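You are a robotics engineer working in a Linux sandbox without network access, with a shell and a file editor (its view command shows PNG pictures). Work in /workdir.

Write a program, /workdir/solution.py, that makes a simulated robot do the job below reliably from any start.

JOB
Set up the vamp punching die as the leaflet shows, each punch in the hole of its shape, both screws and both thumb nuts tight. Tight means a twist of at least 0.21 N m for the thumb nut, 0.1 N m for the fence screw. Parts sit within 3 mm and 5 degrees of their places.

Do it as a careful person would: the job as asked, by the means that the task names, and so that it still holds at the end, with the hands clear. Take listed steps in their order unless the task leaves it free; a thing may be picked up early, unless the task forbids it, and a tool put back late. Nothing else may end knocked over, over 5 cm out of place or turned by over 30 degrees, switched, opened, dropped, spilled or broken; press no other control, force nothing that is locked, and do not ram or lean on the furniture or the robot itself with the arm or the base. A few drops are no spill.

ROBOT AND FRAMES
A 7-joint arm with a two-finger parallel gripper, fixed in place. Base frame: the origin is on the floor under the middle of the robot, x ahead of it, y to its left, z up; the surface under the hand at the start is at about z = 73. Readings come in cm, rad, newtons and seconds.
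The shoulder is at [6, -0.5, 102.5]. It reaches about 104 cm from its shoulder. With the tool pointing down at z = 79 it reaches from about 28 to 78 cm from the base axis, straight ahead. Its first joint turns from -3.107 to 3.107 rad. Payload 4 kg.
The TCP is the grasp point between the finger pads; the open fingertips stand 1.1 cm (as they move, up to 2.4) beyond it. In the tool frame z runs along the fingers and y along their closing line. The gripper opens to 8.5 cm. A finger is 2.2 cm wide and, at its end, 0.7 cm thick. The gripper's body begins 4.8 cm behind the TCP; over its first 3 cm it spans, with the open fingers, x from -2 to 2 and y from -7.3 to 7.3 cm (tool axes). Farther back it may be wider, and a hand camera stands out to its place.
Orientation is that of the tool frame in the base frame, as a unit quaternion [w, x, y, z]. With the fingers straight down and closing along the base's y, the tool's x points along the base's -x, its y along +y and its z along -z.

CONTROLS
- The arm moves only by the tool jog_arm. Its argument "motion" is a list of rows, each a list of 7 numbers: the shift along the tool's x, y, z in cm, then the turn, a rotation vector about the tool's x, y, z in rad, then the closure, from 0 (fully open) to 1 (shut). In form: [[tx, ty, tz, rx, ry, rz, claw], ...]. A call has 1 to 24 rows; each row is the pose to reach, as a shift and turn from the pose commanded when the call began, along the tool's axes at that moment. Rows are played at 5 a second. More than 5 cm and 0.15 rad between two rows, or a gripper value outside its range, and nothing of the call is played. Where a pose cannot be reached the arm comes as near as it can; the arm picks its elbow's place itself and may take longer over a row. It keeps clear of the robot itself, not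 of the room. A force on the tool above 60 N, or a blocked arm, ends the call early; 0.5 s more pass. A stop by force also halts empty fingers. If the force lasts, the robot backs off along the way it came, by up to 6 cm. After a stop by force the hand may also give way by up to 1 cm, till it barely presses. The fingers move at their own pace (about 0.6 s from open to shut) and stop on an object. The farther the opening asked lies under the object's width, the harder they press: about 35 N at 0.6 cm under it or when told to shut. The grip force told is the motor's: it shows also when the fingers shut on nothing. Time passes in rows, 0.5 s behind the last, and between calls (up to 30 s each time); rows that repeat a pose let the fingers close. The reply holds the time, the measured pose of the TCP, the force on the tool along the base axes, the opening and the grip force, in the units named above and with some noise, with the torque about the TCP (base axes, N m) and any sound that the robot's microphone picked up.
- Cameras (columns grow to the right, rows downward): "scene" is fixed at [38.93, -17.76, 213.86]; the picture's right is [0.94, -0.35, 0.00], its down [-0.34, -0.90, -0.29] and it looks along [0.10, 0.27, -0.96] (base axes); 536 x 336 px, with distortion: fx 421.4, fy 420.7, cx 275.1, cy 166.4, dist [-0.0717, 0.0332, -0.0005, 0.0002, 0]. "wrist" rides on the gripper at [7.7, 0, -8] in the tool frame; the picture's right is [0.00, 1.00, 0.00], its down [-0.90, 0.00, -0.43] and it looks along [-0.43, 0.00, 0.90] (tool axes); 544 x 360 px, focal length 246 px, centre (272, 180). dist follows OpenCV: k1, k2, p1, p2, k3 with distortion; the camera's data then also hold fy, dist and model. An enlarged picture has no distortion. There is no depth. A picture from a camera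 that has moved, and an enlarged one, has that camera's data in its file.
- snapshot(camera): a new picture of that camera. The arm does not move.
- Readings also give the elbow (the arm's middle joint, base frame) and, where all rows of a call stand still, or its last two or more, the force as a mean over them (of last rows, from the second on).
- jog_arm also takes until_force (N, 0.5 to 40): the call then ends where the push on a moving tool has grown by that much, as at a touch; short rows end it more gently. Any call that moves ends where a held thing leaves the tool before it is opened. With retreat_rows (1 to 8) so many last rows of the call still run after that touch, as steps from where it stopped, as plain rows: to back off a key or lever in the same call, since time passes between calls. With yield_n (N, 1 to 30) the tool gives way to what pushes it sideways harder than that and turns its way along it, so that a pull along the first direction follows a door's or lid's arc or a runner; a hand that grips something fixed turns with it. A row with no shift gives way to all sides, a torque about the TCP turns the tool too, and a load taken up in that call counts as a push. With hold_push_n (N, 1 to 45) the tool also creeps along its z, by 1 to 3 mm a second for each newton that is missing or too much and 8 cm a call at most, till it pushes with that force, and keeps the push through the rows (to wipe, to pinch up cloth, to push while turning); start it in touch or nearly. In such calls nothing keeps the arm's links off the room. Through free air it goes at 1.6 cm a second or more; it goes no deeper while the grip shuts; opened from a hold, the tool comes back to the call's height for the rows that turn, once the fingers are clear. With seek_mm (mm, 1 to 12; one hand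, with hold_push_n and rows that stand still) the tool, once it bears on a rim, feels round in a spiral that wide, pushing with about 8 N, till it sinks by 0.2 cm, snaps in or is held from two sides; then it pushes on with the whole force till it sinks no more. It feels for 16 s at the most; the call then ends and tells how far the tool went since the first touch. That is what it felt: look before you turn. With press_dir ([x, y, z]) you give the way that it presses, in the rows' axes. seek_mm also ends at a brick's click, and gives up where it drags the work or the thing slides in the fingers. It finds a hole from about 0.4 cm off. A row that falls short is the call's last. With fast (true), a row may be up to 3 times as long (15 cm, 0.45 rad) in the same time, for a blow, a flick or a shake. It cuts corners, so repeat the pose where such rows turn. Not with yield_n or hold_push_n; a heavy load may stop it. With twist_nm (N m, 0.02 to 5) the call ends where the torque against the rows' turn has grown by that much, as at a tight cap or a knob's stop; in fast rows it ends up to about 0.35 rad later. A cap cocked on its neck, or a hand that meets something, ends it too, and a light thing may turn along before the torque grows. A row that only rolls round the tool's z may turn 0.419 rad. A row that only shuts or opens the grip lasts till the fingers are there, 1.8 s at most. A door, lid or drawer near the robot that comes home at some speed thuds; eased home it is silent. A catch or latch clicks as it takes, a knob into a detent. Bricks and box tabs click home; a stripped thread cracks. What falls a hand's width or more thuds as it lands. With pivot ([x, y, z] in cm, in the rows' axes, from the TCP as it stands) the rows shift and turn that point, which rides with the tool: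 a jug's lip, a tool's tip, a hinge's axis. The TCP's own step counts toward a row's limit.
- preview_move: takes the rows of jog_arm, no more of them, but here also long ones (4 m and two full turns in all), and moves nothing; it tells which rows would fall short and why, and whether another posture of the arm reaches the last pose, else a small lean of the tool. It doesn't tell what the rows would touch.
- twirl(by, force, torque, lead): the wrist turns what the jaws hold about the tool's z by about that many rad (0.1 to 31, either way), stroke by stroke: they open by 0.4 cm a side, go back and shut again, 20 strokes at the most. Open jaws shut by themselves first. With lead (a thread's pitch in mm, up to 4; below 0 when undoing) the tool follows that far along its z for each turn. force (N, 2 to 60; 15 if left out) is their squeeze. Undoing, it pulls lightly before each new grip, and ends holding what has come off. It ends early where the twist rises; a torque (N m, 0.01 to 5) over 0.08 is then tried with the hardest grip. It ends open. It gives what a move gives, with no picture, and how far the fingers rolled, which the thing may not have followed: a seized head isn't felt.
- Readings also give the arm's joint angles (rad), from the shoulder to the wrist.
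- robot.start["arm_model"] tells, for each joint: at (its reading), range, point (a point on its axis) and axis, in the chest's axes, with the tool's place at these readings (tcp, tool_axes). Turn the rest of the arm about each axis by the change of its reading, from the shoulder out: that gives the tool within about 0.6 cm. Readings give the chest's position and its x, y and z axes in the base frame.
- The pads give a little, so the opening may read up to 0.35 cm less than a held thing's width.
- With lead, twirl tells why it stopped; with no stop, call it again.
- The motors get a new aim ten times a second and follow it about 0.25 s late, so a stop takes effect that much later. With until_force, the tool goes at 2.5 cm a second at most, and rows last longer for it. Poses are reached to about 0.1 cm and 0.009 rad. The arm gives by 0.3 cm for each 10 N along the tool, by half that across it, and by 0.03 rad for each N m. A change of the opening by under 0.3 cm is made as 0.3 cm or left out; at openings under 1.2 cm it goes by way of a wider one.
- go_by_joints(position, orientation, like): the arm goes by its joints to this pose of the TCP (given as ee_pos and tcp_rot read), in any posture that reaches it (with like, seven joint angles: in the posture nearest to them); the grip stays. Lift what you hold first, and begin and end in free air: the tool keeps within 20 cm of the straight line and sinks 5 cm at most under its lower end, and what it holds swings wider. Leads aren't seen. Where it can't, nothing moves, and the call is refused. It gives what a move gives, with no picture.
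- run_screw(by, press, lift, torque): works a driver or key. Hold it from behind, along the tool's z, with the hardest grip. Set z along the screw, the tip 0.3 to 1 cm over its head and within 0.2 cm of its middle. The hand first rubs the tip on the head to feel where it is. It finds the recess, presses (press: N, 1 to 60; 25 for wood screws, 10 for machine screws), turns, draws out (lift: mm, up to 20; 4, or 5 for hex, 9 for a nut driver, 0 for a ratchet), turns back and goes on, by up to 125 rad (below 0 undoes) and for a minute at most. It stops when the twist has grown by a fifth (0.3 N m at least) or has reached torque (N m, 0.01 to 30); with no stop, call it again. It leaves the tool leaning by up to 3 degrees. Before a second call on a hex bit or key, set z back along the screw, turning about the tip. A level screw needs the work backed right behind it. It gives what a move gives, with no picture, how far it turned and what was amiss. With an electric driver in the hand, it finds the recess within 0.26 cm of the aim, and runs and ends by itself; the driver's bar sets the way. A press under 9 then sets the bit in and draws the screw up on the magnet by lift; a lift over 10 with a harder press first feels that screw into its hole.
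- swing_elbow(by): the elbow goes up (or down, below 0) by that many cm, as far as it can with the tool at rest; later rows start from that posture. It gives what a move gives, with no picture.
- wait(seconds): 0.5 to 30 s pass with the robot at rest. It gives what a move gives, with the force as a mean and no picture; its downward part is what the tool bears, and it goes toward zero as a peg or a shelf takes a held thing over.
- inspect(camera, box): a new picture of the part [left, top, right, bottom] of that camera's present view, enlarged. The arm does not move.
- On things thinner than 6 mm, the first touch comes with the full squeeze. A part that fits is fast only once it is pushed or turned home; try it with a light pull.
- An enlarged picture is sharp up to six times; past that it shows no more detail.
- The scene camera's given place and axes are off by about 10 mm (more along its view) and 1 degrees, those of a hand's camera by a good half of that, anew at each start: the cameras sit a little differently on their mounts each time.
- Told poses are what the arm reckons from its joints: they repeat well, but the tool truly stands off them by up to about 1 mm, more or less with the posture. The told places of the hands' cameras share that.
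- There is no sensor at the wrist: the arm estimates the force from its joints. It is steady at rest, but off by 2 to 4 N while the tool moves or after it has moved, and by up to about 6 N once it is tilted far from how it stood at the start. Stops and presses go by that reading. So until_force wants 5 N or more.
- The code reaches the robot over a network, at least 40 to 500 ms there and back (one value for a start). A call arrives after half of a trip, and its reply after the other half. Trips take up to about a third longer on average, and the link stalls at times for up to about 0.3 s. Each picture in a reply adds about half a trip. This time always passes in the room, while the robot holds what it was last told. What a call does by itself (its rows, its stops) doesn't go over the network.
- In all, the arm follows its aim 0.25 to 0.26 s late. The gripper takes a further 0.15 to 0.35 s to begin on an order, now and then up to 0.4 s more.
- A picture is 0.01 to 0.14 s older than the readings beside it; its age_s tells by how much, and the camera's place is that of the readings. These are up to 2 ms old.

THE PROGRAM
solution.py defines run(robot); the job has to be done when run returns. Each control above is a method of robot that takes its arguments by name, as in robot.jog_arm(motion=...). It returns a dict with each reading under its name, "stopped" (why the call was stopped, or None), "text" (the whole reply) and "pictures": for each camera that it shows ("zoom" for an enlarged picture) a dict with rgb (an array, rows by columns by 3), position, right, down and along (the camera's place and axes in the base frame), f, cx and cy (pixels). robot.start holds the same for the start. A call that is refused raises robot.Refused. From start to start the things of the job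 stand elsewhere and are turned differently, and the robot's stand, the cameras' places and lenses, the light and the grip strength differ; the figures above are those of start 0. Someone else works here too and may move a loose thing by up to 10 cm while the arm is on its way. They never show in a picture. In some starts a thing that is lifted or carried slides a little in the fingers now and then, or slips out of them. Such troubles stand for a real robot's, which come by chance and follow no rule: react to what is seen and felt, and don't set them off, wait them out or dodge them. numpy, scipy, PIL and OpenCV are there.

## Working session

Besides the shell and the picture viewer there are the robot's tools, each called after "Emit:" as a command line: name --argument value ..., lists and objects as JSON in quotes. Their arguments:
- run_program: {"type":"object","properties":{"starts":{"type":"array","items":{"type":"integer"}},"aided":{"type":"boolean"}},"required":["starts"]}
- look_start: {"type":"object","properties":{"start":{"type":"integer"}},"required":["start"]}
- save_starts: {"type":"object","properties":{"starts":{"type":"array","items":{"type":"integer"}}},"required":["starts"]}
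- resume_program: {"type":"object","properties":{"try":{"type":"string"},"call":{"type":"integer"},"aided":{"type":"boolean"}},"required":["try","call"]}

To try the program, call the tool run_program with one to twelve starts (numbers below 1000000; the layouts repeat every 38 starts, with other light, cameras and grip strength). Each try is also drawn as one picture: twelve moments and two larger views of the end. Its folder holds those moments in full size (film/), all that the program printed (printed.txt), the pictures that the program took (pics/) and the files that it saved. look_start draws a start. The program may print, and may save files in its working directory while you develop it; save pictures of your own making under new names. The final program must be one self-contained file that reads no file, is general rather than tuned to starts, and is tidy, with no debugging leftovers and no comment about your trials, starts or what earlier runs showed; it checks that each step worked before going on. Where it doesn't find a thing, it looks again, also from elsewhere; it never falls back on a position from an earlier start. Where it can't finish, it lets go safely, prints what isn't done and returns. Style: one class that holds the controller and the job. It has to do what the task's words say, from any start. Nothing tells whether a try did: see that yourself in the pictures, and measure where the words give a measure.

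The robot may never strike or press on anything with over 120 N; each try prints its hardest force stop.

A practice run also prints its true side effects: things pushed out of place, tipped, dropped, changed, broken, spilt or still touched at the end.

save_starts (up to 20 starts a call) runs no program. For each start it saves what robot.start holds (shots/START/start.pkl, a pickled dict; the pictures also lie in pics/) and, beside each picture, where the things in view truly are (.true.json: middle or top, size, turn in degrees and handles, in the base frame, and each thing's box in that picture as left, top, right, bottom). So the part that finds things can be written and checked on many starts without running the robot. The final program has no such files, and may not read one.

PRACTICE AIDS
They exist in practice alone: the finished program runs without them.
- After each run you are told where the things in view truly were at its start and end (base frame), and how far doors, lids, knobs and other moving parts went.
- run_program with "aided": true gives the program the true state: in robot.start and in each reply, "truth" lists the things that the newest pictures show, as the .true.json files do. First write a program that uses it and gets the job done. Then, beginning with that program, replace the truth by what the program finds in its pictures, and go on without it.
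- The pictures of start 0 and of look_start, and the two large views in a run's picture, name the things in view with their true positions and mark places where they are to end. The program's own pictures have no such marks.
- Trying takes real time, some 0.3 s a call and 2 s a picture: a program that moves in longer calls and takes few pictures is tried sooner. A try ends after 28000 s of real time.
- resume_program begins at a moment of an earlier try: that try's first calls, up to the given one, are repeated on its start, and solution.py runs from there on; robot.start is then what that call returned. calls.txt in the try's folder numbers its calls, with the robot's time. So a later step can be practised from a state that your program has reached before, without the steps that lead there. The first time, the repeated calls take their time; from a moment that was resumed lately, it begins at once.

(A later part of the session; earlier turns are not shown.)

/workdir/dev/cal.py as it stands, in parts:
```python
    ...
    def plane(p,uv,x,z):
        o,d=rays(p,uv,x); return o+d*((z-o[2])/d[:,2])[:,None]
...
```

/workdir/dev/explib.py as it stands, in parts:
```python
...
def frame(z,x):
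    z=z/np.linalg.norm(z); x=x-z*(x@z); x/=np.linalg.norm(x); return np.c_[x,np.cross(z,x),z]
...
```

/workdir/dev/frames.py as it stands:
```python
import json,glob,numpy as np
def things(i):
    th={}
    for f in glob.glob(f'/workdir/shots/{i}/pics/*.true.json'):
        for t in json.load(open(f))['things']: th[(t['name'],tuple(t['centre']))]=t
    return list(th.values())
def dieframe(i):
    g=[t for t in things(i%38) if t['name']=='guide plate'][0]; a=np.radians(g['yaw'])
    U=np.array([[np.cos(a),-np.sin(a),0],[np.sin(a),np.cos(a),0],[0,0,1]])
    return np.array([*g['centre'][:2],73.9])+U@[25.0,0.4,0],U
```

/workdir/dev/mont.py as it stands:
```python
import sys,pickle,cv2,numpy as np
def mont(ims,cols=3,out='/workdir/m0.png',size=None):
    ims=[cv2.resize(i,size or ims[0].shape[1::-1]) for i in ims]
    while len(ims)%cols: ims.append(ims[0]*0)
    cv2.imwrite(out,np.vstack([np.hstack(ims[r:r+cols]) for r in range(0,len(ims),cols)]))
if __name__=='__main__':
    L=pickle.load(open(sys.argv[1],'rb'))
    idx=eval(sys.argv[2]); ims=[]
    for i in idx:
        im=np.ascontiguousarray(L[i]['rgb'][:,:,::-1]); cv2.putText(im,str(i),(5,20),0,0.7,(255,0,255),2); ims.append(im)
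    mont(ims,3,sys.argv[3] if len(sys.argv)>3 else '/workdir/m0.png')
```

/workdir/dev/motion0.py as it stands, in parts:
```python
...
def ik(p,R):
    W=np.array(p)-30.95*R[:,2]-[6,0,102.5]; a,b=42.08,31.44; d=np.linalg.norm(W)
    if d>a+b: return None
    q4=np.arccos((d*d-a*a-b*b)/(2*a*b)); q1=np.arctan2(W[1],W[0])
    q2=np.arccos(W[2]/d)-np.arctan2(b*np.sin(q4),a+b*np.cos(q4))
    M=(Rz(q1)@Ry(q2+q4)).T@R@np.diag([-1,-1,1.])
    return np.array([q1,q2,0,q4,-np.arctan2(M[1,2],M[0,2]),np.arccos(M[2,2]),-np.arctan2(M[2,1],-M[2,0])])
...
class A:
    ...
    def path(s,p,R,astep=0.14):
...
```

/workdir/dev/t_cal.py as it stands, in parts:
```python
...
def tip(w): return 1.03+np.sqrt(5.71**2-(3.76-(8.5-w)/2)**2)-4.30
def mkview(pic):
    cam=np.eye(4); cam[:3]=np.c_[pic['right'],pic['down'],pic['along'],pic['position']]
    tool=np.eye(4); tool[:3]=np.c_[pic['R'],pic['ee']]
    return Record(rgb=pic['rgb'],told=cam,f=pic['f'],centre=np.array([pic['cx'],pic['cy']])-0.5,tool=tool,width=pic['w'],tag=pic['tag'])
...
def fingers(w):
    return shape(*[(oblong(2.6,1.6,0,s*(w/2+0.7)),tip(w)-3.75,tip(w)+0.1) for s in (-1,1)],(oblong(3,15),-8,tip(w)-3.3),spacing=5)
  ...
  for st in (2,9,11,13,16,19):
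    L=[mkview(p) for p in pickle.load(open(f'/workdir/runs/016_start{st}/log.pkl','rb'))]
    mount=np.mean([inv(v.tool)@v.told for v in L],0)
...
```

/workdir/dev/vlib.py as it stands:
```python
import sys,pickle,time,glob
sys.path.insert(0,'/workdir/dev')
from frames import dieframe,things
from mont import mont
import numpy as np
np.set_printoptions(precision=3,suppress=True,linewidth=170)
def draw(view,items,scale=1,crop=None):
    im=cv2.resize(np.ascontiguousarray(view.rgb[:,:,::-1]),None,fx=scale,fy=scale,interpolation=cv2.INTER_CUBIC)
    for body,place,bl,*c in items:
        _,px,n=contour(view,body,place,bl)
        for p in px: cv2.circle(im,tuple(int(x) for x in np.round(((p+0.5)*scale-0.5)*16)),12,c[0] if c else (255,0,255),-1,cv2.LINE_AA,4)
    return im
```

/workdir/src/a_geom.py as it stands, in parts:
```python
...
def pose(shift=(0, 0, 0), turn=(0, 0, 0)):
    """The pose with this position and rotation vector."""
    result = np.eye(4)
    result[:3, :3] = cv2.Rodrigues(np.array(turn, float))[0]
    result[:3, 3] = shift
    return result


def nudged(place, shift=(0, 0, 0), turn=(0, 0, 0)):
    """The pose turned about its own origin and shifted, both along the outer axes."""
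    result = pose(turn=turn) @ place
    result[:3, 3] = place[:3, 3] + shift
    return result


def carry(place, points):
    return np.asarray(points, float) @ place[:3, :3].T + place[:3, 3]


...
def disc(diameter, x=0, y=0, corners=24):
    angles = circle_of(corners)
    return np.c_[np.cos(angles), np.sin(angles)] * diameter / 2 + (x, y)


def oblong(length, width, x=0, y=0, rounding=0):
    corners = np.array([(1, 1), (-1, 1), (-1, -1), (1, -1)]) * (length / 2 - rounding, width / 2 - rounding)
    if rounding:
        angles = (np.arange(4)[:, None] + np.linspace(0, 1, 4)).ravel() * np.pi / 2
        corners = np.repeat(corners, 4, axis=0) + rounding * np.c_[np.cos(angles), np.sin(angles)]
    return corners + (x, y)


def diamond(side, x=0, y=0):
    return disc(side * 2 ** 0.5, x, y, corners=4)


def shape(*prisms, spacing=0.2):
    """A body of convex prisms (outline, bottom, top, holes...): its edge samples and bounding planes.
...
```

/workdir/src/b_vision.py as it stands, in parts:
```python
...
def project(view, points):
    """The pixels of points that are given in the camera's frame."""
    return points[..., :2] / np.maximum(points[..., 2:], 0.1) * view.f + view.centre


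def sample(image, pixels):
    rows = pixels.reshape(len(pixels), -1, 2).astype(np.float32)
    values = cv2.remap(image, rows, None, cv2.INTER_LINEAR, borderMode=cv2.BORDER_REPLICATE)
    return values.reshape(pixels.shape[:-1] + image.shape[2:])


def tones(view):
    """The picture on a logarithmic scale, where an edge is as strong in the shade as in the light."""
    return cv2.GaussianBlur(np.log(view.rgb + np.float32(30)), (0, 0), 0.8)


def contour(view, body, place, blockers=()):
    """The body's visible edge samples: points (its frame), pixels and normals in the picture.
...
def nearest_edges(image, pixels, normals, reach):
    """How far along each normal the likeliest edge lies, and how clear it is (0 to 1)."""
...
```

View /workdir/m0.png

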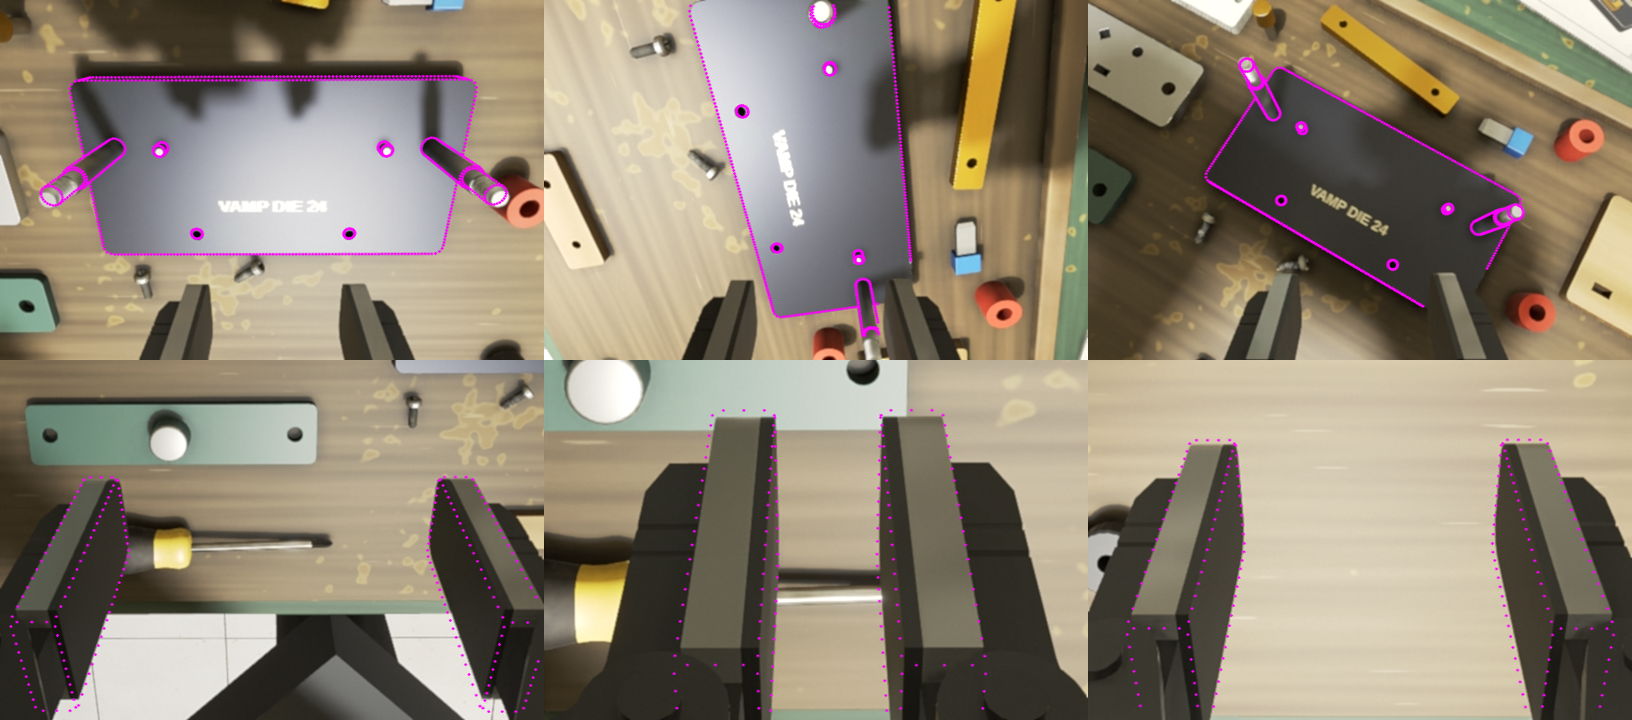

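```bash
cd /workdir && cat >> dev/vlib.py <<'EOF'
def fit_dims(make,sight,x0,spread,reaches,verbose=False):
    """sight: list of (view, key, place(x), blockers); make(x,key)->shape. joint GN over x (dims and poses)."""
    x=np.array(x0,float); spread=np.array(spread,float); ims=[tones(s[0]) for s in sight]
    for reach in reaches:
        rows=[]; sup=[]; cache={}
        def mk(k,key):
            if (k,key) not in cache:
                y=x.copy()
                if k>=0: y[k]+=1e-5
                cache[k,key]=make(y,key)
            return cache[k,key]
        for im,(v,key,place,bl,idx) in zip(ims,sight):
            b=mk(-1,key); T=place(x); pts,px,n=contour(v,b,T,bl)
            if len(pts)<4: sup.append(0); continue
            look={tuple(p):i for i,p in enumerate(b.points)}; ii=np.array([look[tuple(p)] for p in pts])
            span=max(2,reach*v.f/norm(carry(T,b.middle))); off,cl=nearest_edges(im,px,n,span)
            J=np.zeros((len(pts),len(x)))
            for k in idx:
                y=x.copy(); y[k]+=1e-5; bb=mk(k,key) if k<make.n else b
                if len(bb.points)!=len(b.points): bb=b
                J[:,k]=((project(v,carry(place(y),bb.points[ii]))-px)*n).sum(1)/1e-5*spread[k]
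            rows.append((J,off,cl,np.full(len(pts),span))); sup.append((cl*np.exp(-(off/span)**2)).mean())
        J,off,cl,span=(np.concatenate(c) for c in zip(*rows)); st=np.zeros(len(x))
        for _ in range(4):
            w=cl/span**2/(1+(3*(off-J@st)/span)**2)
            st=np.linalg.solve(J.T*w@J+np.eye(len(x)),J.T*w@off-(x-x0)/spread)
        x=x+st*spread
    return x,np.array(sup)
EOF
cat > dev/t_dims.py <<'EOF'
__name__='x'; exec(open('/workdir/dev/t_cal.py').read())
names='L W round hv hu hd pv pu pd pz td tz dv du dd dz | halfx thick len dtip dy dtipw dx'.replace('| ','').split()
d0=[20.4,10,.5,-3.6,4.5,.66,1.6,8.4,1,6.4,.8,8.35,1.6,5.9,.6,2.3, 1.1,.7,3.6,-0.1,0,0,0]
def make(x,key):
    if key=='die':
        L,W,r,hv,hu,hd,pv,pu,pd,pz,td,tz,dv,du,dd,dz=x[:16]
        return shape((oblong(L,W,rounding=r),0,1.6,disc(hd,-hu,hv),disc(hd,hu,hv)),*[(disc(pd,s*pu,pv),1.6,pz) for s in (-1,1)],*[(disc(td,s*pu,pv),pz,tz) for s in (-1,1)],*[(disc(dd,s*du,dv),1.6,dz) for s in (-1,1)],spacing=.23)
    hx,th,ln,dt,dy,dw,dx=x[16:23]; w=key; t=tip(w)+dt+dw*(w/7)**2
    return shape(*[(oblong(2*hx,th,dx,s*(w/2+dy+th/2)),t-ln,t) for s in (-1,1)],spacing=.13)
make.n=len(d0)
init={2:[-.1,-.68,-.6,0,0,0,.1,.1,-.1,0],9:[0.007,-0.379,-0.358,-0.004,-0.006,0.003,0.022,0.093,-0.098,0.001],11:[0.276,0.635,1.019,-0.009,0.005,0.003,0.043,0.1,-0.079,-0.001],13:[-0.257,-0.141,0.326,0.003,0.002,-0.001,0.124,0.002,0.024,-0.004],16:[0.196,-0.439,-0.213,-0.003,0.003,0,0.091,0.082,-0.097,0.004],19:[0.583,0.484,0.938,-0.001,-0.004,-0.001,0.078,0.008,-0.137,-0.006]}
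S=[]; x0=list(d0); sp=[.2]*len(d0); sp[22]=1e-4
for st in init:
    L=[mkview(p) for p in pickle.load(open(f'/workdir/runs/016_start{st}/log.pkl','rb'))]
    mount=np.mean([inv(v.tool)@v.told for v in L],0)
    o,U=dieframe(st); D=np.eye(4); D[:3,:3]=U; D[:3,3]=o; k=len(x0); x0+=init[st]; sp+=[.5,.5,.5,.01,.01,.01,1,1,1,.05]
    for v in L:
        if v.tag=='die': S.append((v,'die',lambda x,v=v,k=k,D=D: inv(v.told@pose(x[k:k+3],x[k+3:k+6]))@nudged(D,x[k+6:k+9],Z*x[k+9]),[(fingers(v.width),inv(mount))],[*range(16),*range(k,k+10)]))
        if v.tag=='finger': S.append((v,v.width,lambda x,k=k,mount=mount: inv(mount@pose(x[k:k+3],x[k+3:k+6])),[],[*range(16,23),*range(k,k+6)]))
x,sup=fit_dims(make,S,np.array(x0),sp,(.4,.3,.2,.2,.1,.1,.05,.05))
print(dict(zip(names,x.round(3)))); print(x[len(d0):].reshape(-1,10)); print(sup.reshape(6,-1))
mont([draw(v,[(make(x,key),p(x),bl)]) for v,key,p,bl,_ in S[8:11]],3)
EOF
python3 dev/t_dims.py | sed 's/np.float64//g'
```

```text
{'L': (20.239), 'W': (9.908), 'round': (0.576), 'hv': (-3.683), 'hu': (4.468), 'hd': (0.562), 'pv': (1.479), 'pu': (8.337), 'pd': (0.979), 'pz': (6.632), 'td': (0.78), 'tz': (8.524), 'dv': (1.488), 'du': (5.818), 'dd': (0.426), 'dz': (2.341), 'halfx': (1.244), 'thick': (0.549), 'len': (3.764), 'dtip': (0.288), 'dy': (0.027), 'dtipw': (0.001), 'dx': (0.0)}
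[[ 0.065 -1.022 -0.696 -0.009 -0.005 -0.009  0.292  0.034 -0.136  0.019]
 [-0.009 -0.155 -0.2    0.004 -0.006  0.004  0.024  0.086 -0.03  -0.   ]
 [ 0.292  0.847  1.222 -0.     0.005  0.002  0.043  0.092 -0.049 -0.   ]
 [-0.32   0.108  0.474  0.013  0.005 -0.004  0.14   0.006  0.063 -0.   ]
 [ 0.235 -0.158 -0.065  0.007  0.002 -0.002  0.083  0.064 -0.022  0.006]
 [ 0.633  0.711  1.034  0.007 -0.005 -0.007  0.079 -0.001 -0.021  0.001]]
[[0.409 0.282 0.396 0.299 0.195 0.277 0.24  0.355]
 [0.481 0.281 0.487 0.566 0.495 0.586 0.478 0.415]
 [0.472 0.393 0.542 0.625 0.591 0.62  0.527 0.468]
 [0.515 0.297 0.468 0.615 0.488 0.611 0.557 0.406]
 [0.464 0.307 0.48  0.62  0.473 0.556 0.474 0.403]
 [0.497 0.368 0.513 0.569 0.53  0.543 0.51  0.471]]
```

View /workdir/m0.png

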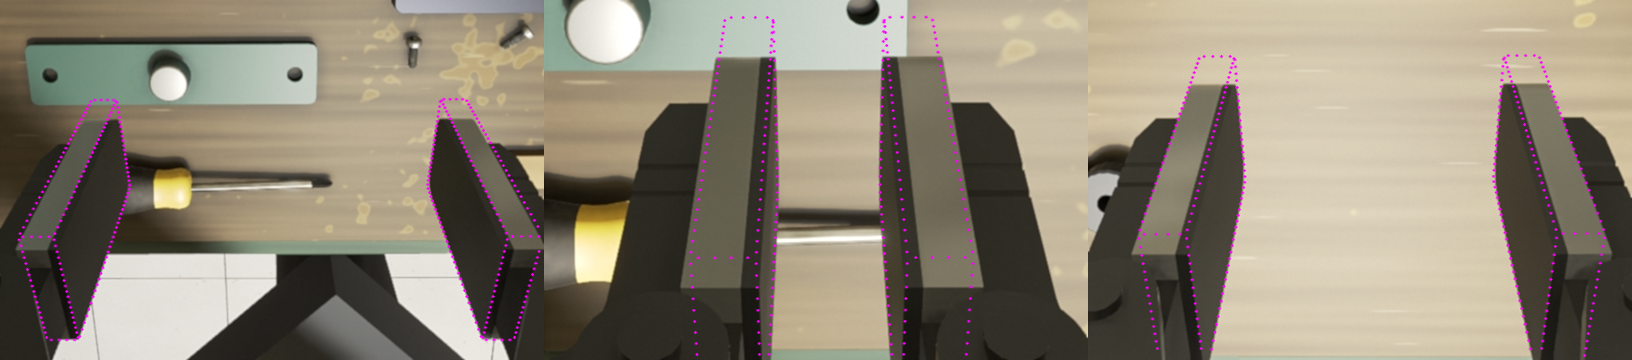

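```bash
cd /workdir && python3 - <<'EOF'
s=open('dev/t_dims.py').read()
s=s.replace("dy dtipw dx'","dy dtipw sil'").replace("d0=[20.4,10,.5,-3.6,4.5,.66,1.6,8.4,1,6.4,.8,8.35,1.6,5.9,.6,2.3, 1.1,.7,3.6,-0.1,0,0,0]","d0=[20.4,10,.55,-3.7,4.5,.6,1.5,8.4,1,6.6,.8,8.5,1.5,5.9,.5,2.3, 1.1,.625,3.6,-0.1,0,0,0.125]")
s=s.replace("return shape(*[(oblong(2*hx,th,dx,s*(w/2+dy+th/2)),t-ln,t) for s in (-1,1)],spacing=.13)","return shape(*[(oblong(2*hx,a,0,s*(w/2+dy+b+a/2)),t-ln,t) for s in (-1,1) for a,b in ((th,dx),(dx,0))],spacing=.13)")
s=s.replace("sp[22]=1e-4","sp[7]=sp[16]=1e-4; sp[22]=0.03").replace("2:[-.1,-.68,-.6,0,0,0,.1,.1,-.1,0],","").replace("reshape(6,-1)","reshape(5,-1)").replace("(.4,.3,.2,.2,.1,.1,.05,.05)","(.2,.2,.1,.1,.1,.05,.05)").replace("S[8:11]],3)","S[0:3]],3)")
open('dev/t_dims.py','w').write(s)
EOF
python3 dev/t_dims.py | sed 's/np.float64//g'
```

```text
{'L': (20.39), 'W': (9.979), 'round': (0.579), 'hv': (-3.71), 'hu': (4.499), 'hd': (0.567), 'pv': (1.5), 'pu': (8.4), 'pd': (0.984), 'pz': (6.627), 'td': (0.813), 'tz': (8.542), 'dv': (1.501), 'du': (5.862), 'dd': (0.429), 'dz': (2.339), 'halfx': (1.1), 'thick': (0.507), 'len': (3.73), 'dtip': (0.046), 'dy': (0.007), 'dtipw': (0.061), 'sil': (0.154)}
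[[-0.011 -0.224 -0.345  0.001 -0.005  0.004  0.027  0.09  -0.061 -0.   ]
 [ 0.264  0.807  1.091 -0.002  0.006 -0.     0.042  0.097 -0.086  0.002]
 [-0.31   0.068  0.34   0.011  0.004 -0.003  0.143  0.006  0.028 -0.001]
 [ 0.269 -0.209 -0.203  0.005  0.     0.001  0.085  0.065 -0.055  0.002]
 [ 0.621  0.643  0.875  0.004 -0.005 -0.007  0.085 -0.004 -0.047  0.001]]
[[0.579 0.645 0.628 0.568 0.5   0.586 0.479 0.582]
 [0.599 0.719 0.61  0.627 0.587 0.617 0.524 0.581]
 [0.628 0.645 0.654 0.613 0.491 0.609 0.558 0.616]
 [0.573 0.653 0.625 0.625 0.472 0.55  0.466 0.569]
 [0.603 0.689 0.629 0.571 0.514 0.532 0.504 0.592]]
```

View /workdir/m0.png

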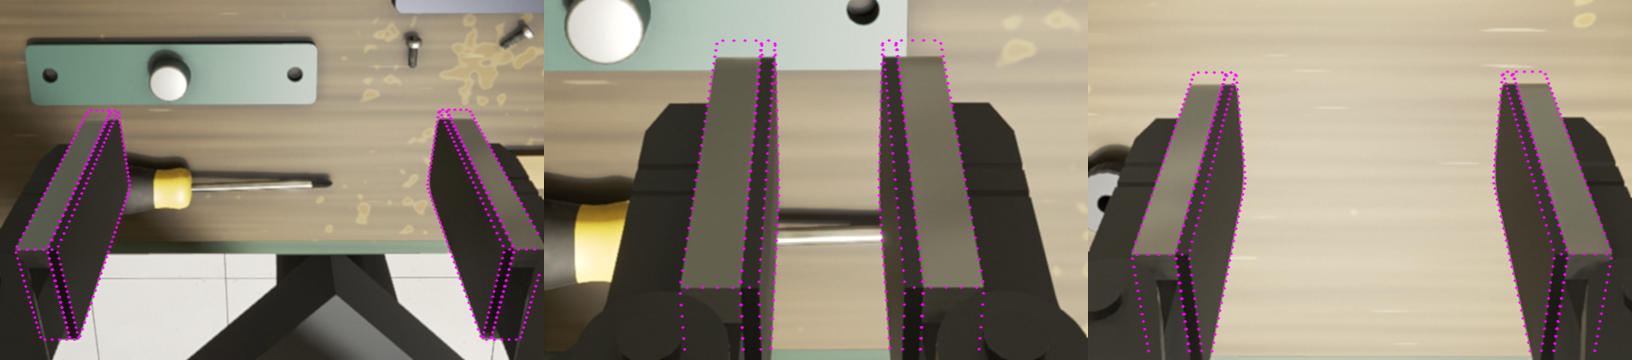

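```bash
cd /workdir && python3 - <<'EOF'
import pickle,cv2,numpy as np
L=pickle.load(open('runs/016_start13/log.pkl','rb'))
ims=[]
for i,box in ((1,(0,100,150,360)),(19,(30,70,180,330)),(2,(110,40,260,300))):
    im=L[i]['rgb'][box[1]:box[3],box[0]:box[2],::-1].astype(np.float32)
    im=(255*(im/255)**0.55).astype(np.uint8)
    ims.append(cv2.resize(im,None,fx=3,fy=3,interpolation=cv2.INTER_CUBIC))
cv2.imwrite('m0.png',np.hstack(ims))
EOF
```

```text
(no output)
```

View /workdir/m0.png

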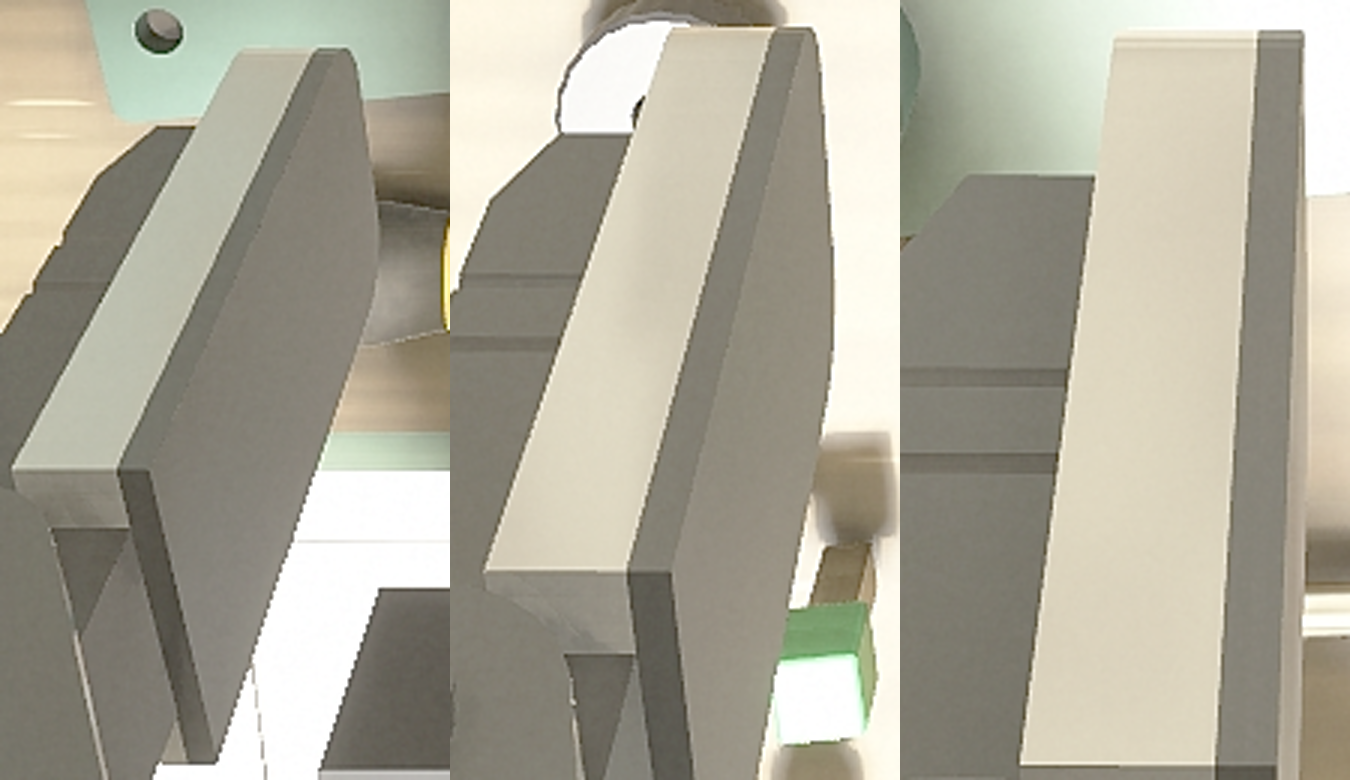

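```bash
cd /workdir && python3 - <<'EOF'
s=open('dev/t_dims.py').read()
s=s.replace("dtipw sil'","dtipw sil rr'").replace("1.1,.625,3.6,-0.1,0,0,0.125]","1.1,.51,3.73,0.04,0,0.04,0.15,0.5]").replace("hx,th,ln,dt,dy,dw,dx=x[16:23]","hx,th,ln,dt,dy,dw,dx,rr=x[16:24]").replace("range(16,23)","range(16,24)")
s=s.replace("return shape(*[(oblong(2*hx,a,0,s*(w/2+dy+b+a/2)),t-ln,t) for s in (-1,1) for a,b in ((th,dx),(dx,0))],spacing=.13)",
"o=oblong(ln,2*hx,t-ln/2,0,rr); o=np.r_[o[:4],oblong(ln,2*hx,t-ln/2)[1:3],o[12:]]\n    return shape(*[(o,*sorted((s*(w/2+dy+a),s*(w/2+dy+b)))) for s in (-1,1) for a,b in ((0,dx),(dx,dx+th))],spacing=.13)")
s=s.replace("inv(mount@pose(x[k:k+3],x[k+3:k+6])),[]","inv(mount@pose(x[k:k+3],x[k+3:k+6]))@np.eye(4)[:,[2,0,1,3]],[]")
open('dev/t_dims.py','w').write(s)
EOF
python3 dev/t_dims.py | sed 's/np.float64//g'
```

```text
{'L': (20.388), 'W': (9.979), 'round': (0.578), 'hv': (-3.71), 'hu': (4.499), 'hd': (0.567), 'pv': (1.5), 'pu': (8.4), 'pd': (0.984), 'pz': (6.623), 'td': (0.814), 'tz': (8.54), 'dv': (1.501), 'du': (5.862), 'dd': (0.429), 'dz': (2.338), 'halfx': (1.1), 'thick': (0.507), 'len': (3.743), 'dtip': (0.061), 'dy': (0.007), 'dtipw': (0.06), 'sil': (0.154), 'rr': (0.484)}
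[[-0.011 -0.226 -0.343  0.001 -0.005  0.004  0.027  0.09  -0.063 -0.   ]
 [ 0.264  0.805  1.093 -0.002  0.006 -0.     0.042  0.098 -0.087  0.002]
 [-0.309  0.068  0.342  0.011  0.004 -0.003  0.142  0.005  0.029 -0.001]
 [ 0.269 -0.21  -0.201  0.005  0.     0.001  0.085  0.065 -0.056  0.002]
 [ 0.621  0.641  0.877  0.004 -0.005 -0.007  0.085 -0.004 -0.048  0.001]]
[[0.62  0.706 0.674 0.568 0.5   0.586 0.479 0.616]
 [0.662 0.716 0.664 0.626 0.587 0.617 0.524 0.631]
 [0.679 0.71  0.697 0.61  0.492 0.612 0.558 0.669]
 [0.619 0.715 0.671 0.624 0.472 0.549 0.468 0.607]
 [0.667 0.688 0.681 0.571 0.515 0.532 0.504 0.641]]
```

View /workdir/m0.png

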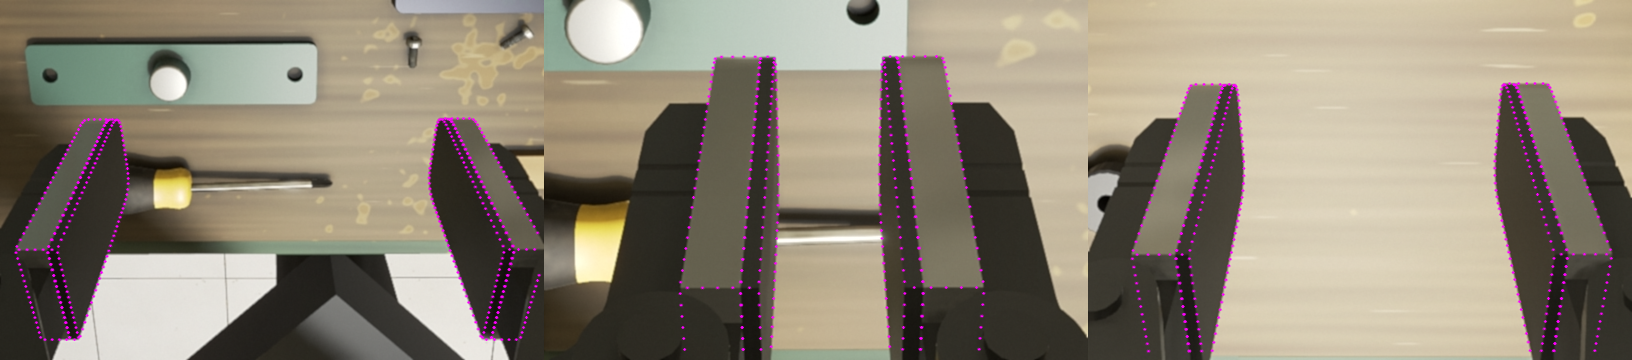

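```bash
cd /workdir
python3 - <<'EOF'
import pickle,sys,numpy as np,cv2
sys.path.insert(0,'dev')
from frames import *
from mont import mont
ims=[]
for i in range(20):
    s=pickle.load(open(f'shots/{i}/start.pkl','rb')); o,U=dieframe(i); p=s['pictures']['scene']
    far=[(t['name'].split()[0][:5]+t['name'][-1], int(np.hypot(t['centre'][0]-6,t['centre'][1])), round(t['centre'][2]-73.9,1)) for t in things(i) if np.hypot(t['centre'][0]-6,t['centre'][1])>71 and np.max(t['size'])<13]
    print(i,'az %.0f r %.0f yaw %.0f'%(np.degrees(np.arctan2(o[1],o[0]-6)),np.hypot(o[0]-6,o[1]),np.degrees(np.arctan2(U[1,0],U[0,0]))),np.round(s['ee_pos']),far)
    if i in (1,4,7,10,13,17): ims.append(np.ascontiguousarray(p['rgb'][:,:,::-1]))
print({k:v for k,v in p.items() if k!='rgb'})
mont(ims,3)
EOF
```

```text
0 az 30 r 58 yaw -45 [ 43.  17. 105.] [('roundh', 78, 1.8), ('roundh', 76, 1.8), ('diamoh', 81, 1.8), ('sloth', 81, 0.6)]
1 az 30 r 58 yaw -45 [ 28.  37. 103.] [('roundh', 71, 1.8), ('roundh', 74, 1.8), ('diamoh', 77, 1.8), ('bronzh', 83, 0.7)]
2 az 34 r 52 yaw -45 [ 19.  42. 108.] [('diamoh', 73, 1.8), ('sloth', 72, 0.6)]
3 az 45 r 61 yaw -45 [ 22.  46. 101.] [('diamoh', 75, 1.8), ('rubbeg', 73, 1.2), ('thumbt', 73, 0.8)]
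4 az 23 r 55 yaw -45 [ 43.  16. 108.] [('roundh', 74, 1.8), ('sloth', 80, 0.6), ('bronzh', 71, 0.7)]
5 az 45 r 56 yaw -45 [ 46.  12. 103.] [('roundh', 71, 1.8), ('largeh', 75, 1.8)]
6 az 34 r 52 yaw -45 [38. 31. 99.] [('bronzh', 71, 0.7)]
7 az 28 r 53 yaw -45 [ 35.  30. 102.] [('largeh', 73, 1.8)]
8 az -29 r 50 yaw -90 [ 49. -23. 100.] [('diamoh', 77, 1.8)]
9 az 39 r 51 yaw -45 [ 45.  18. 103.] [('diamoh', 73, 1.8), ('diamoh', 76, 0.9)]
10 az 45 r 61 yaw -45 [ 45.   9. 104.] [('brasse', 74, 0.5), ('diamoh', 81, 1.8), ('sloth', 71, 0.6), ('largeh', 79, 1.8), ('thumbt', 71, 0.8)]
11 az 40 r 61 yaw -45 [ 33.  30. 103.] [('roundh', 71, 1.8), ('diamoh', 75, 1.8), ('sloth', 74, 1.4)]
12 az 40 r 61 yaw -45 [23. 47. 99.] [('rubbeg', 73, 1.2), ('bronzh', 78, 0.7), ('bronzh', 75, 0.7)]
13 az -12 r 45 yaw -90 [ 44.   2. 105.] [('bronzh', 71, 0.7)]
14 az 30 r 58 yaw -45 [ 41.  31. 100.] [('diamoh', 80, 1.8), ('diamoh', 84, 1.8), ('rubbeg', 71, 1.2)]
15 az -24 r 48 yaw -90 [ 49.   6. 100.] [('bronzh', 77, 0.7)]
16 az -24 r 48 yaw -90 [ 37. -32. 104.] [('roundh', 79, 0.9), ('bronzh', 78, 0.7)]
17 az -24 r 48 yaw -90 [ 26. -38. 107.] [('diamoh', 74, 1.8), ('diamoh', 80, 1.8), ('bronzh', 75, 0.7)]
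18 az 50 r 51 yaw -45 [ 36.  29. 104.] [('bronzh', 71, 0.7)]
19 az -18 r 46 yaw -90 [ 42. -18. 108.] []
{'position': array([ 20.23, -50.82, 175.32]), 'right': array([ 0.9087, -0.4174,  0.    ]), 'down': array([-0.3897, -0.8485, -0.3581]), 'along': array([ 0.1495,  0.3254, -0.9337]), 'f': 367.3, 'cx': 275.1, 'cy': 166.4, 'fy': 366.7, 'dist': array([-0.0717,  0.0332, -0.0005,  0.0002,  0.    ]), 'model': 'radial', 'age_s': 0.05}
```

View /workdir/m0.png

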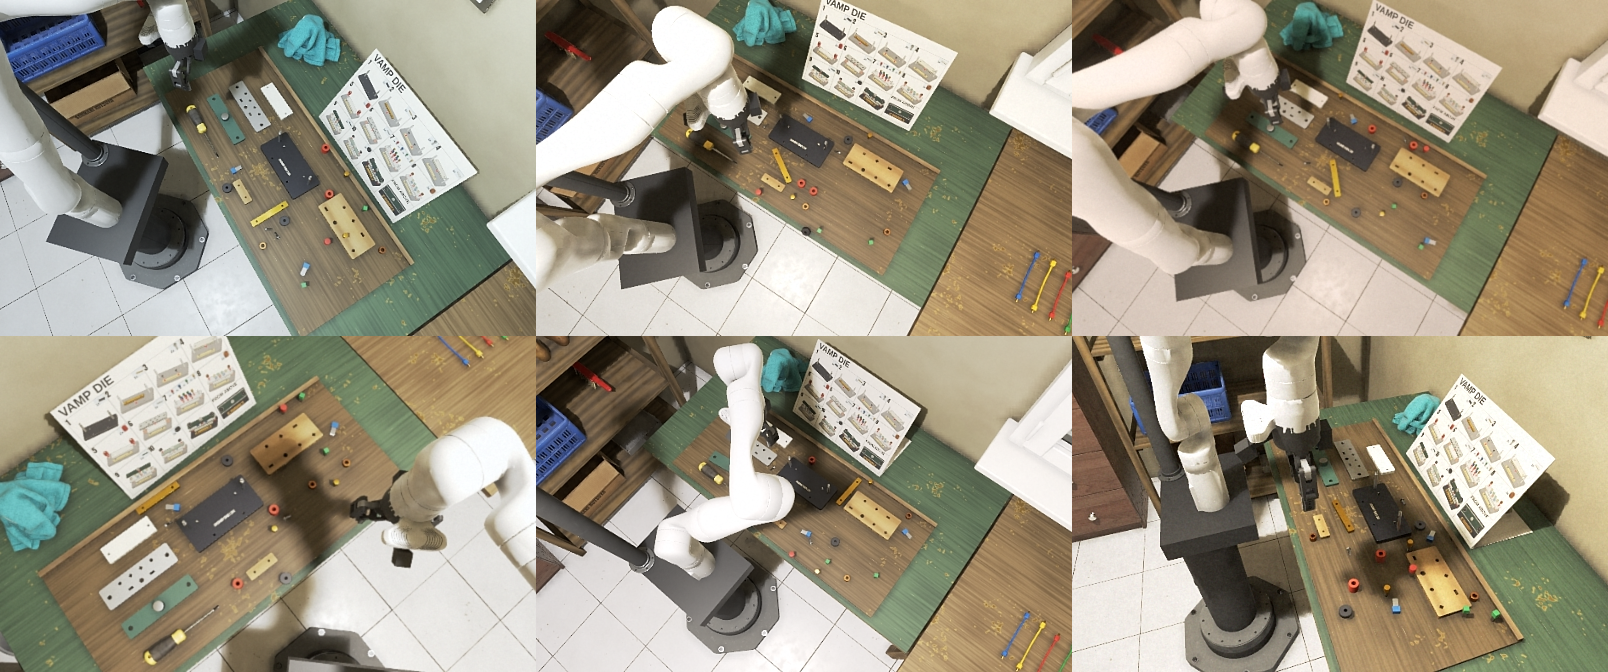

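```bash
cd /workdir && cat > src/c_parts.py <<'EOF'


# ---------------------------------------------------------------- the die's parts

def kind(name, *prisms, grip=None, turns=0, flips=False, colour=None):
    """A sort of thing. It is held by prism number grip, and looks the same after 1/turns of a turn (0: any)."""
    return Record(name=name, body=shape(*prisms, spacing=0.14 if colour else 0.3), turns=turns, flips=flips,
                  colour=colour, grip=None if grip is None else prisms[grip][:3])


def both(outline, x, y=0):
    return [outline + (-x, y), outline + (x, y)]


def punch(name, shank, head, turns, colour):
    return kind(name, (shank, 0.25, 2.3), (head, 2.3, 3.7), (shank * 0.6, 0, 0.25), grip=1, turns=turns, colour=colour)


POST_HOLES = both(disc(1.1), 8.4)
BASE = kind('base', (oblong(20.4, 10, rounding=0.58), 0, 1.6, *both(disc(0.58), 4.5, -3.7)),
            *[(post, 1.6, 6.6) for post in both(disc(1), 8.4, 1.5)],
            *[(thread, 6.6, 8.55) for thread in both(disc(0.8), 8.4, 1.5)],
            *[(dowel, 1.6, 2.3) for dowel in both(disc(0.5), 5.9, 1.5)], turns=1)
FENCE = kind('fence', (oblong(12.4, 1.8, rounding=0.2), 0, 1, *both(disc(0.68), 4.5)), grip=0, turns=2)
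PAD = kind('pad', (oblong(13.8, 4.6, rounding=0.4), 0, 1, *both(disc(0.7), 5.9)), grip=0, turns=2)
GUIDE = kind('guide plate', (oblong(19.8, 5.6, rounding=0.5), 0, 1, *POST_HOLES, *both(disc(0.9), 4.6, 1.3),
                             *both(diamond(0.8), 1.5, 1.3), *both(oblong(1.3, 0.6), 3.1, -1.3), disc(1.2, 0, -1.3)),
             grip=0, turns=1)
STRIKE = kind('strike plate', (oblong(19.8, 4.4, rounding=0.5), 0, 0.7, *POST_HOLES), (disc(2.6), 0.7, 2.4),
              grip=0, turns=2)
SCREW = kind('screw', (disc(0.6), 0, 1.77), (disc(1.1), 1.77, 2.2), grip=1, colour='grey')
SPRING = kind('spring', (disc(2.4), 0, 2.4, disc(1.1)), grip=0, flips=True, colour='red')
BUSH = kind('bush', (disc(1.9), 0, 1.4, disc(1.1)), grip=0, flips=True, colour='amber')
NUT = kind('thumb nut', (disc(3), 0.4, 1.6, disc(0.8)), (disc(1.8), 0, 0.4), grip=0, colour='grey')
LARGE = punch('large punch', disc(1.1), disc(1.7), 0, 'red')
SLOT = punch('slot punch', oblong(1.2, 0.5), oblong(1.7, 1.2), 2, 'blue')
DIAMOND = punch('diamond punch', oblong(0.7, 0.7), oblong(1.2, 1.2), 4, 'green')
ROUND = punch('round punch', disc(0.8), disc(1.4), 0, 'amber')
EOF
cat > src/d_arm.py <<'EOF'


# ---------------------------------------------------------------- the arm and its hand

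SHOULDER, UPPER_ARM, FOREARM, WRIST_TO_TCP = np.array([6, 0, 102.5]), 42.08, 31.44, 30.95
FULL_OPENING = 8.5
PAD_FRAME = np.eye(4)[:, [2, 0, 1, 3]]


def hand(yaw, pitch=0):
    """The hand pointing down with its camera toward yaw, then pitched toward the camera's side."""
    return pose(turn=Z * (yaw + np.pi)) @ pose(turn=Y * np.pi) @ pose(turn=Z * np.pi) @ pose(turn=Z * np.pi) @ pose(turn=Y * pitch)


def tool_at(joints):
    """The tool's pose for joint angles that keep the elbow in the arm's upright plane."""
    q1, q2, _, q4, q5, q6, q7 = joints
    return (pose(SHOULDER, Z * q1) @ pose(turn=Y * q2) @ pose(Z * UPPER_ARM, Y * q4) @ pose(Z * FOREARM, -Z * q5)
            @ pose(turn=Y * q6) @ pose(Z * WRIST_TO_TCP, Z * (np.pi - q7)))


def joints_for(tool):
    """The inverse of tool_at; beyond the arm's reach it gives the stretched arm."""
    x, y, z = tool[:3, 3] - WRIST_TO_TCP * tool[:3, 2] - SHOULDER
    bend = (x * x + y * y + z * z - UPPER_ARM ** 2 - FOREARM ** 2) / (2 * UPPER_ARM * FOREARM)
    q1, q4 = np.arctan2(y, x), np.arccos(min(1, max(-1, bend)))
    q2 = np.arctan2(np.hypot(x, y), z) - np.arctan2(FOREARM * np.sin(q4), UPPER_ARM + FOREARM * np.cos(q4))
    wrist = (pose(turn=Z * q1) @ pose(turn=Y * (q2 + q4))).T @ tool
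    return np.array([q1, q2, 0, q4, -np.arctan2(wrist[1, 2], wrist[0, 2]), np.arccos(min(1, wrist[2, 2])),
                     np.arctan2(wrist[2, 1], wrist[2, 0])])


def strain(tool):
    """How awkward the pose is for the arm: 0 when easy, infinite when out of range."""
    q4, q5, q6, q7 = joints_for(tool)[3:]
    spare = np.array([q4 - 0.25, 2.48 - q4, 2.0 - abs(q5), q6 - 0.3, 1.95 - q6, 2.8 - abs(q7)])
    return np.inf if spare.min() < 0 else (0.3 - spare).clip(0).sum() + 0.03 * abs(q7)


def bearing(point):
    return np.arctan2(point[1] - SHOULDER[1], point[0] - SHOULDER[0])


def tip_reach(opening):
    """How far the fingertips stand beyond the TCP."""
    return np.sqrt(5.9 ** 2 - (opening / 2 - 0.49) ** 2) - 3.4


def pads(opening):
    """The two finger pads with their rubber faces, in PAD_FRAME."""
    middle = tip_reach(opening) - 1.875
    rounded, square = oblong(3.75, 2.2, middle, rounding=0.48), oblong(3.75, 2.2, middle)
    outline = np.r_[rounded[:4], square[1:3], rounded[12:]]
    return shape(*[(outline, *sorted(side * (opening / 2 + np.array(layer))))
                   for side in (-1, 1) for layer in ((0, 0.15), (0.15, 0.66))], spacing=0.13)


def fingers(opening):
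    """What the hand hides from its own camera, in the tool's frame."""
    tip = tip_reach(opening)
    return shape(*[(finger, tip - 6, tip + 0.03) for finger in
                   (oblong(2.26, 1.5, 0, side * (opening / 2 + 0.72)) for side in (-1, 1))],
                 *[(oblong(3, 5, 0, side * (opening / 2 + 2.8)), -9, tip - 3.3) for side in (-1, 1)], spacing=9)
EOF
python3 - <<'EOF'
s=open('/workdir/src/d_arm.py').read()
s=s.replace("pose(turn=Z * (yaw + np.pi)) @ pose(turn=Y * np.pi) @ pose(turn=Z * np.pi) @ pose(turn=Z * np.pi) @ pose(turn=Y * pitch)","pose(turn=Z * yaw) @ pose(turn=Y * (np.pi + pitch))")
open('/workdir/src/d_arm.py','w').write(s)
EOF
cat >> src/b_vision.py <<'EOF'


def edge_field(image, blur):
    """Thin edges as their doubled direction times their clearness, spread over blur pixels."""
    gx, gy = (cv2.Sobel(image, cv2.CV_32F, *order, scale=0.25) for order in ((1, 0), (0, 1)))
    cos, sin, power = ((a * b).sum(2) for a, b in ((gx - gy, gx + gy), (2 * gx, gy), (np.hypot(gx, gy),) * 2))
    strength = np.sqrt(power)
    angle = np.arctan2(sin, cos) / 2
    grid = np.dstack(np.meshgrid(*map(np.arange, image.shape[1::-1])))
    step = np.dstack([np.cos(angle), np.sin(angle)])
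    ridge = (strength >= sample(strength, grid + step)) & (strength > sample(strength, grid - step))
    field = np.dstack([cos, sin]) * (ridge / (power + 0.15 ** 2))[..., None]
    return cv2.GaussianBlur(field.astype(np.float32), (0, 0), blur) * blur * 2.5


def doubled(normals):
    return np.c_[normals[:, 0] ** 2 - normals[:, 1] ** 2, 2 * normals[:, 0] * normals[:, 1]]


def grid_of(step, *reaches):
    """Shifts a step apart, up to the given reach along each axis."""
    return np.array(list(product(*[step * np.arange(-round(r / step), round(r / step) + 1) for r in reaches])))


def slide(views, body, places, shifts, blur):
    """Rates how well the body lies on edges at each of the places and shifts: an array places x shifts."""
    total, count = np.zeros((len(places), len(shifts))), np.zeros((len(places), 1))
    for view in views:
        back = inv(view.eye)
        middle = carry(back @ places[0], body.middle)
        field = edge_field(tones(view), max(1, blur * view.f / norm(middle)))
        for i, place in enumerate(places):
            points, _, normals = contour(view, body, back @ place, view.blockers if body is not view.pads else ())
            if len(points):
                moved = carry(back @ place, points) + (shifts @ back[:3, :3].T)[:, None]
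                total[i] += (sample(field, project(view, moved)) * doubled(normals)).sum((1, 2))
                count[i] += len(points)
    return total / (count + 10)


def plan_view(view, frame, corner, size, cell):
    """The picture as it falls on the frame's plane, from this corner on, and where it is valid."""
    onto = (inv(view.eye) @ frame)[:3, [0, 1, 3]] @ [[cell, 0, corner[0]], [0, cell, corner[1]], [0, 0, 1]]
    lens = np.array([[view.f, 0, view.centre[0]], [0, view.f, view.centre[1]], [0, 0, 1]])

    def warp(image):
        return cv2.warpPerspective(image, lens @ onto, size, flags=cv2.INTER_LINEAR | cv2.WARP_INVERSE_MAP)
    return warp


def top_faces(views, frame, corner, extent, sort, cell=0.15):
    """The likeliest places of a flat thing that lies on the frame's plane, from the outline of its top face."""
    body = sort.body
    height = body.corners[0][:, 2].max()
    size = tuple(int(length / cell) for length in extent)
    field, cover = np.zeros((size[1], size[0], 2), np.float32), np.zeros(size[::-1], np.float32)
    for view in views:
        warp = plan_view(view, frame @ pose(Z * height), corner, size, cell)
        valid = cv2.erode(warp(view.free), np.ones((7, 7))) > 0.99
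        field += edge_field(warp(tones(view)), 1.5) * valid[..., None]
        cover += valid
    field = cv2.resize(field / (cover + 0.3)[..., None], None, fx=0.5, fy=0.5, interpolation=cv2.INTER_AREA)
    rim = (abs(body.points[:, 2] - height) < 1e-6) & (body.face_b[:, 2] > 0.5)
    points, normals = body.points[rim], np.cross(body.along[rim], Z)
    half = int(norm(points[:, :2], axis=1).max() / (2 * cell)) + 2
    field = np.pad(field, ((half, half), (half, half), (0, 0)))
    best, best_turn = np.full((size[1] // 2, size[0] // 2), -1.0), np.zeros((size[1] // 2, size[0] // 2))
    for angle in np.arange(0, np.pi, 1.3 / half):
        turn = pose(turn=Z * angle)
        x, y = np.round(carry(turn, points)[:, :2] / (2 * cell) + half).astype(int).T
        pattern = np.zeros((2 * half + 1, 2 * half + 1, 2), np.float32)
        np.add.at(pattern, (y, x), doubled(carry(turn, normals)) / len(points))
        score = cv2.matchTemplate(field, pattern, cv2.TM_CCORR)[:best.shape[0], :best.shape[1]]
        best_turn[score > best] = angle
        best = np.maximum(best, score)
    peaks = np.argwhere(best == ndimage.maximum_filter(best, 7))
    peaks = peaks[np.argsort(-best[tuple(peaks.T)])[:5]]
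    return [frame @ pose([corner[0] + (2 * x + 0.5) * cell, corner[1] + (2 * y + 0.5) * cell, 0],
                         Z * (best_turn[y, x] + half_turn)) for y, x in peaks
            for half_turn in ((0, np.pi) if sort.turns == 1 else (0,))]
EOF
cat > dev/t_arm.py <<'EOF'
for f in ('src/a_geom.py','src/b_vision.py','src/c_parts.py','src/d_arm.py','dev/vlib.py'): exec(open('/workdir/'+f).read())
import motion0 as m
rng=np.random.default_rng(0)
for k in range(3):
    y,pt=rng.uniform(-2,2),rng.uniform(-.5,.5); T=nudged(hand(y,pt),[50,20,85],[.2,0,0])
    print(abs(hand(y,pt)[:3,:3]-m.hand(y,pt)).max(), joints_for(T), m.ik(T[:3,3],T[:3,:3]), abs(tool_at(joints_for(T))-T).max())
t=time.process_time()
for k in range(1000): strain(T)
print(time.process_time()-t)
t=time.process_time(); fingers(3); print(time.process_time()-t); t=time.process_time(); pads(3); print(time.process_time()-t)
EOF
python3 dev/t_arm.py
```

```text
3.3306690738754696e-16 [ 0.268  0.515  0.     1.992 -0.637  0.429 -2.325] [ 0.268  0.515  0.     1.992 -0.637  0.429 -2.325] 2.842170943040401e-14
0.0 [0.533 0.779 0.    1.395 0.177 1.218 0.703] [0.533 0.779 0.    1.395 0.177 1.218 0.703] 7.105427357601002e-15
1.1102230246251565e-16 [ 0.496  0.752  0.     1.432  0.119  1.164 -2.43 ] [ 0.496  0.752  0.     1.432  0.119  1.164 -2.43 ] 1.4210854715202004e-14
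0.05037816500000003
0.0014579339999999386
0.007091109999999956
```

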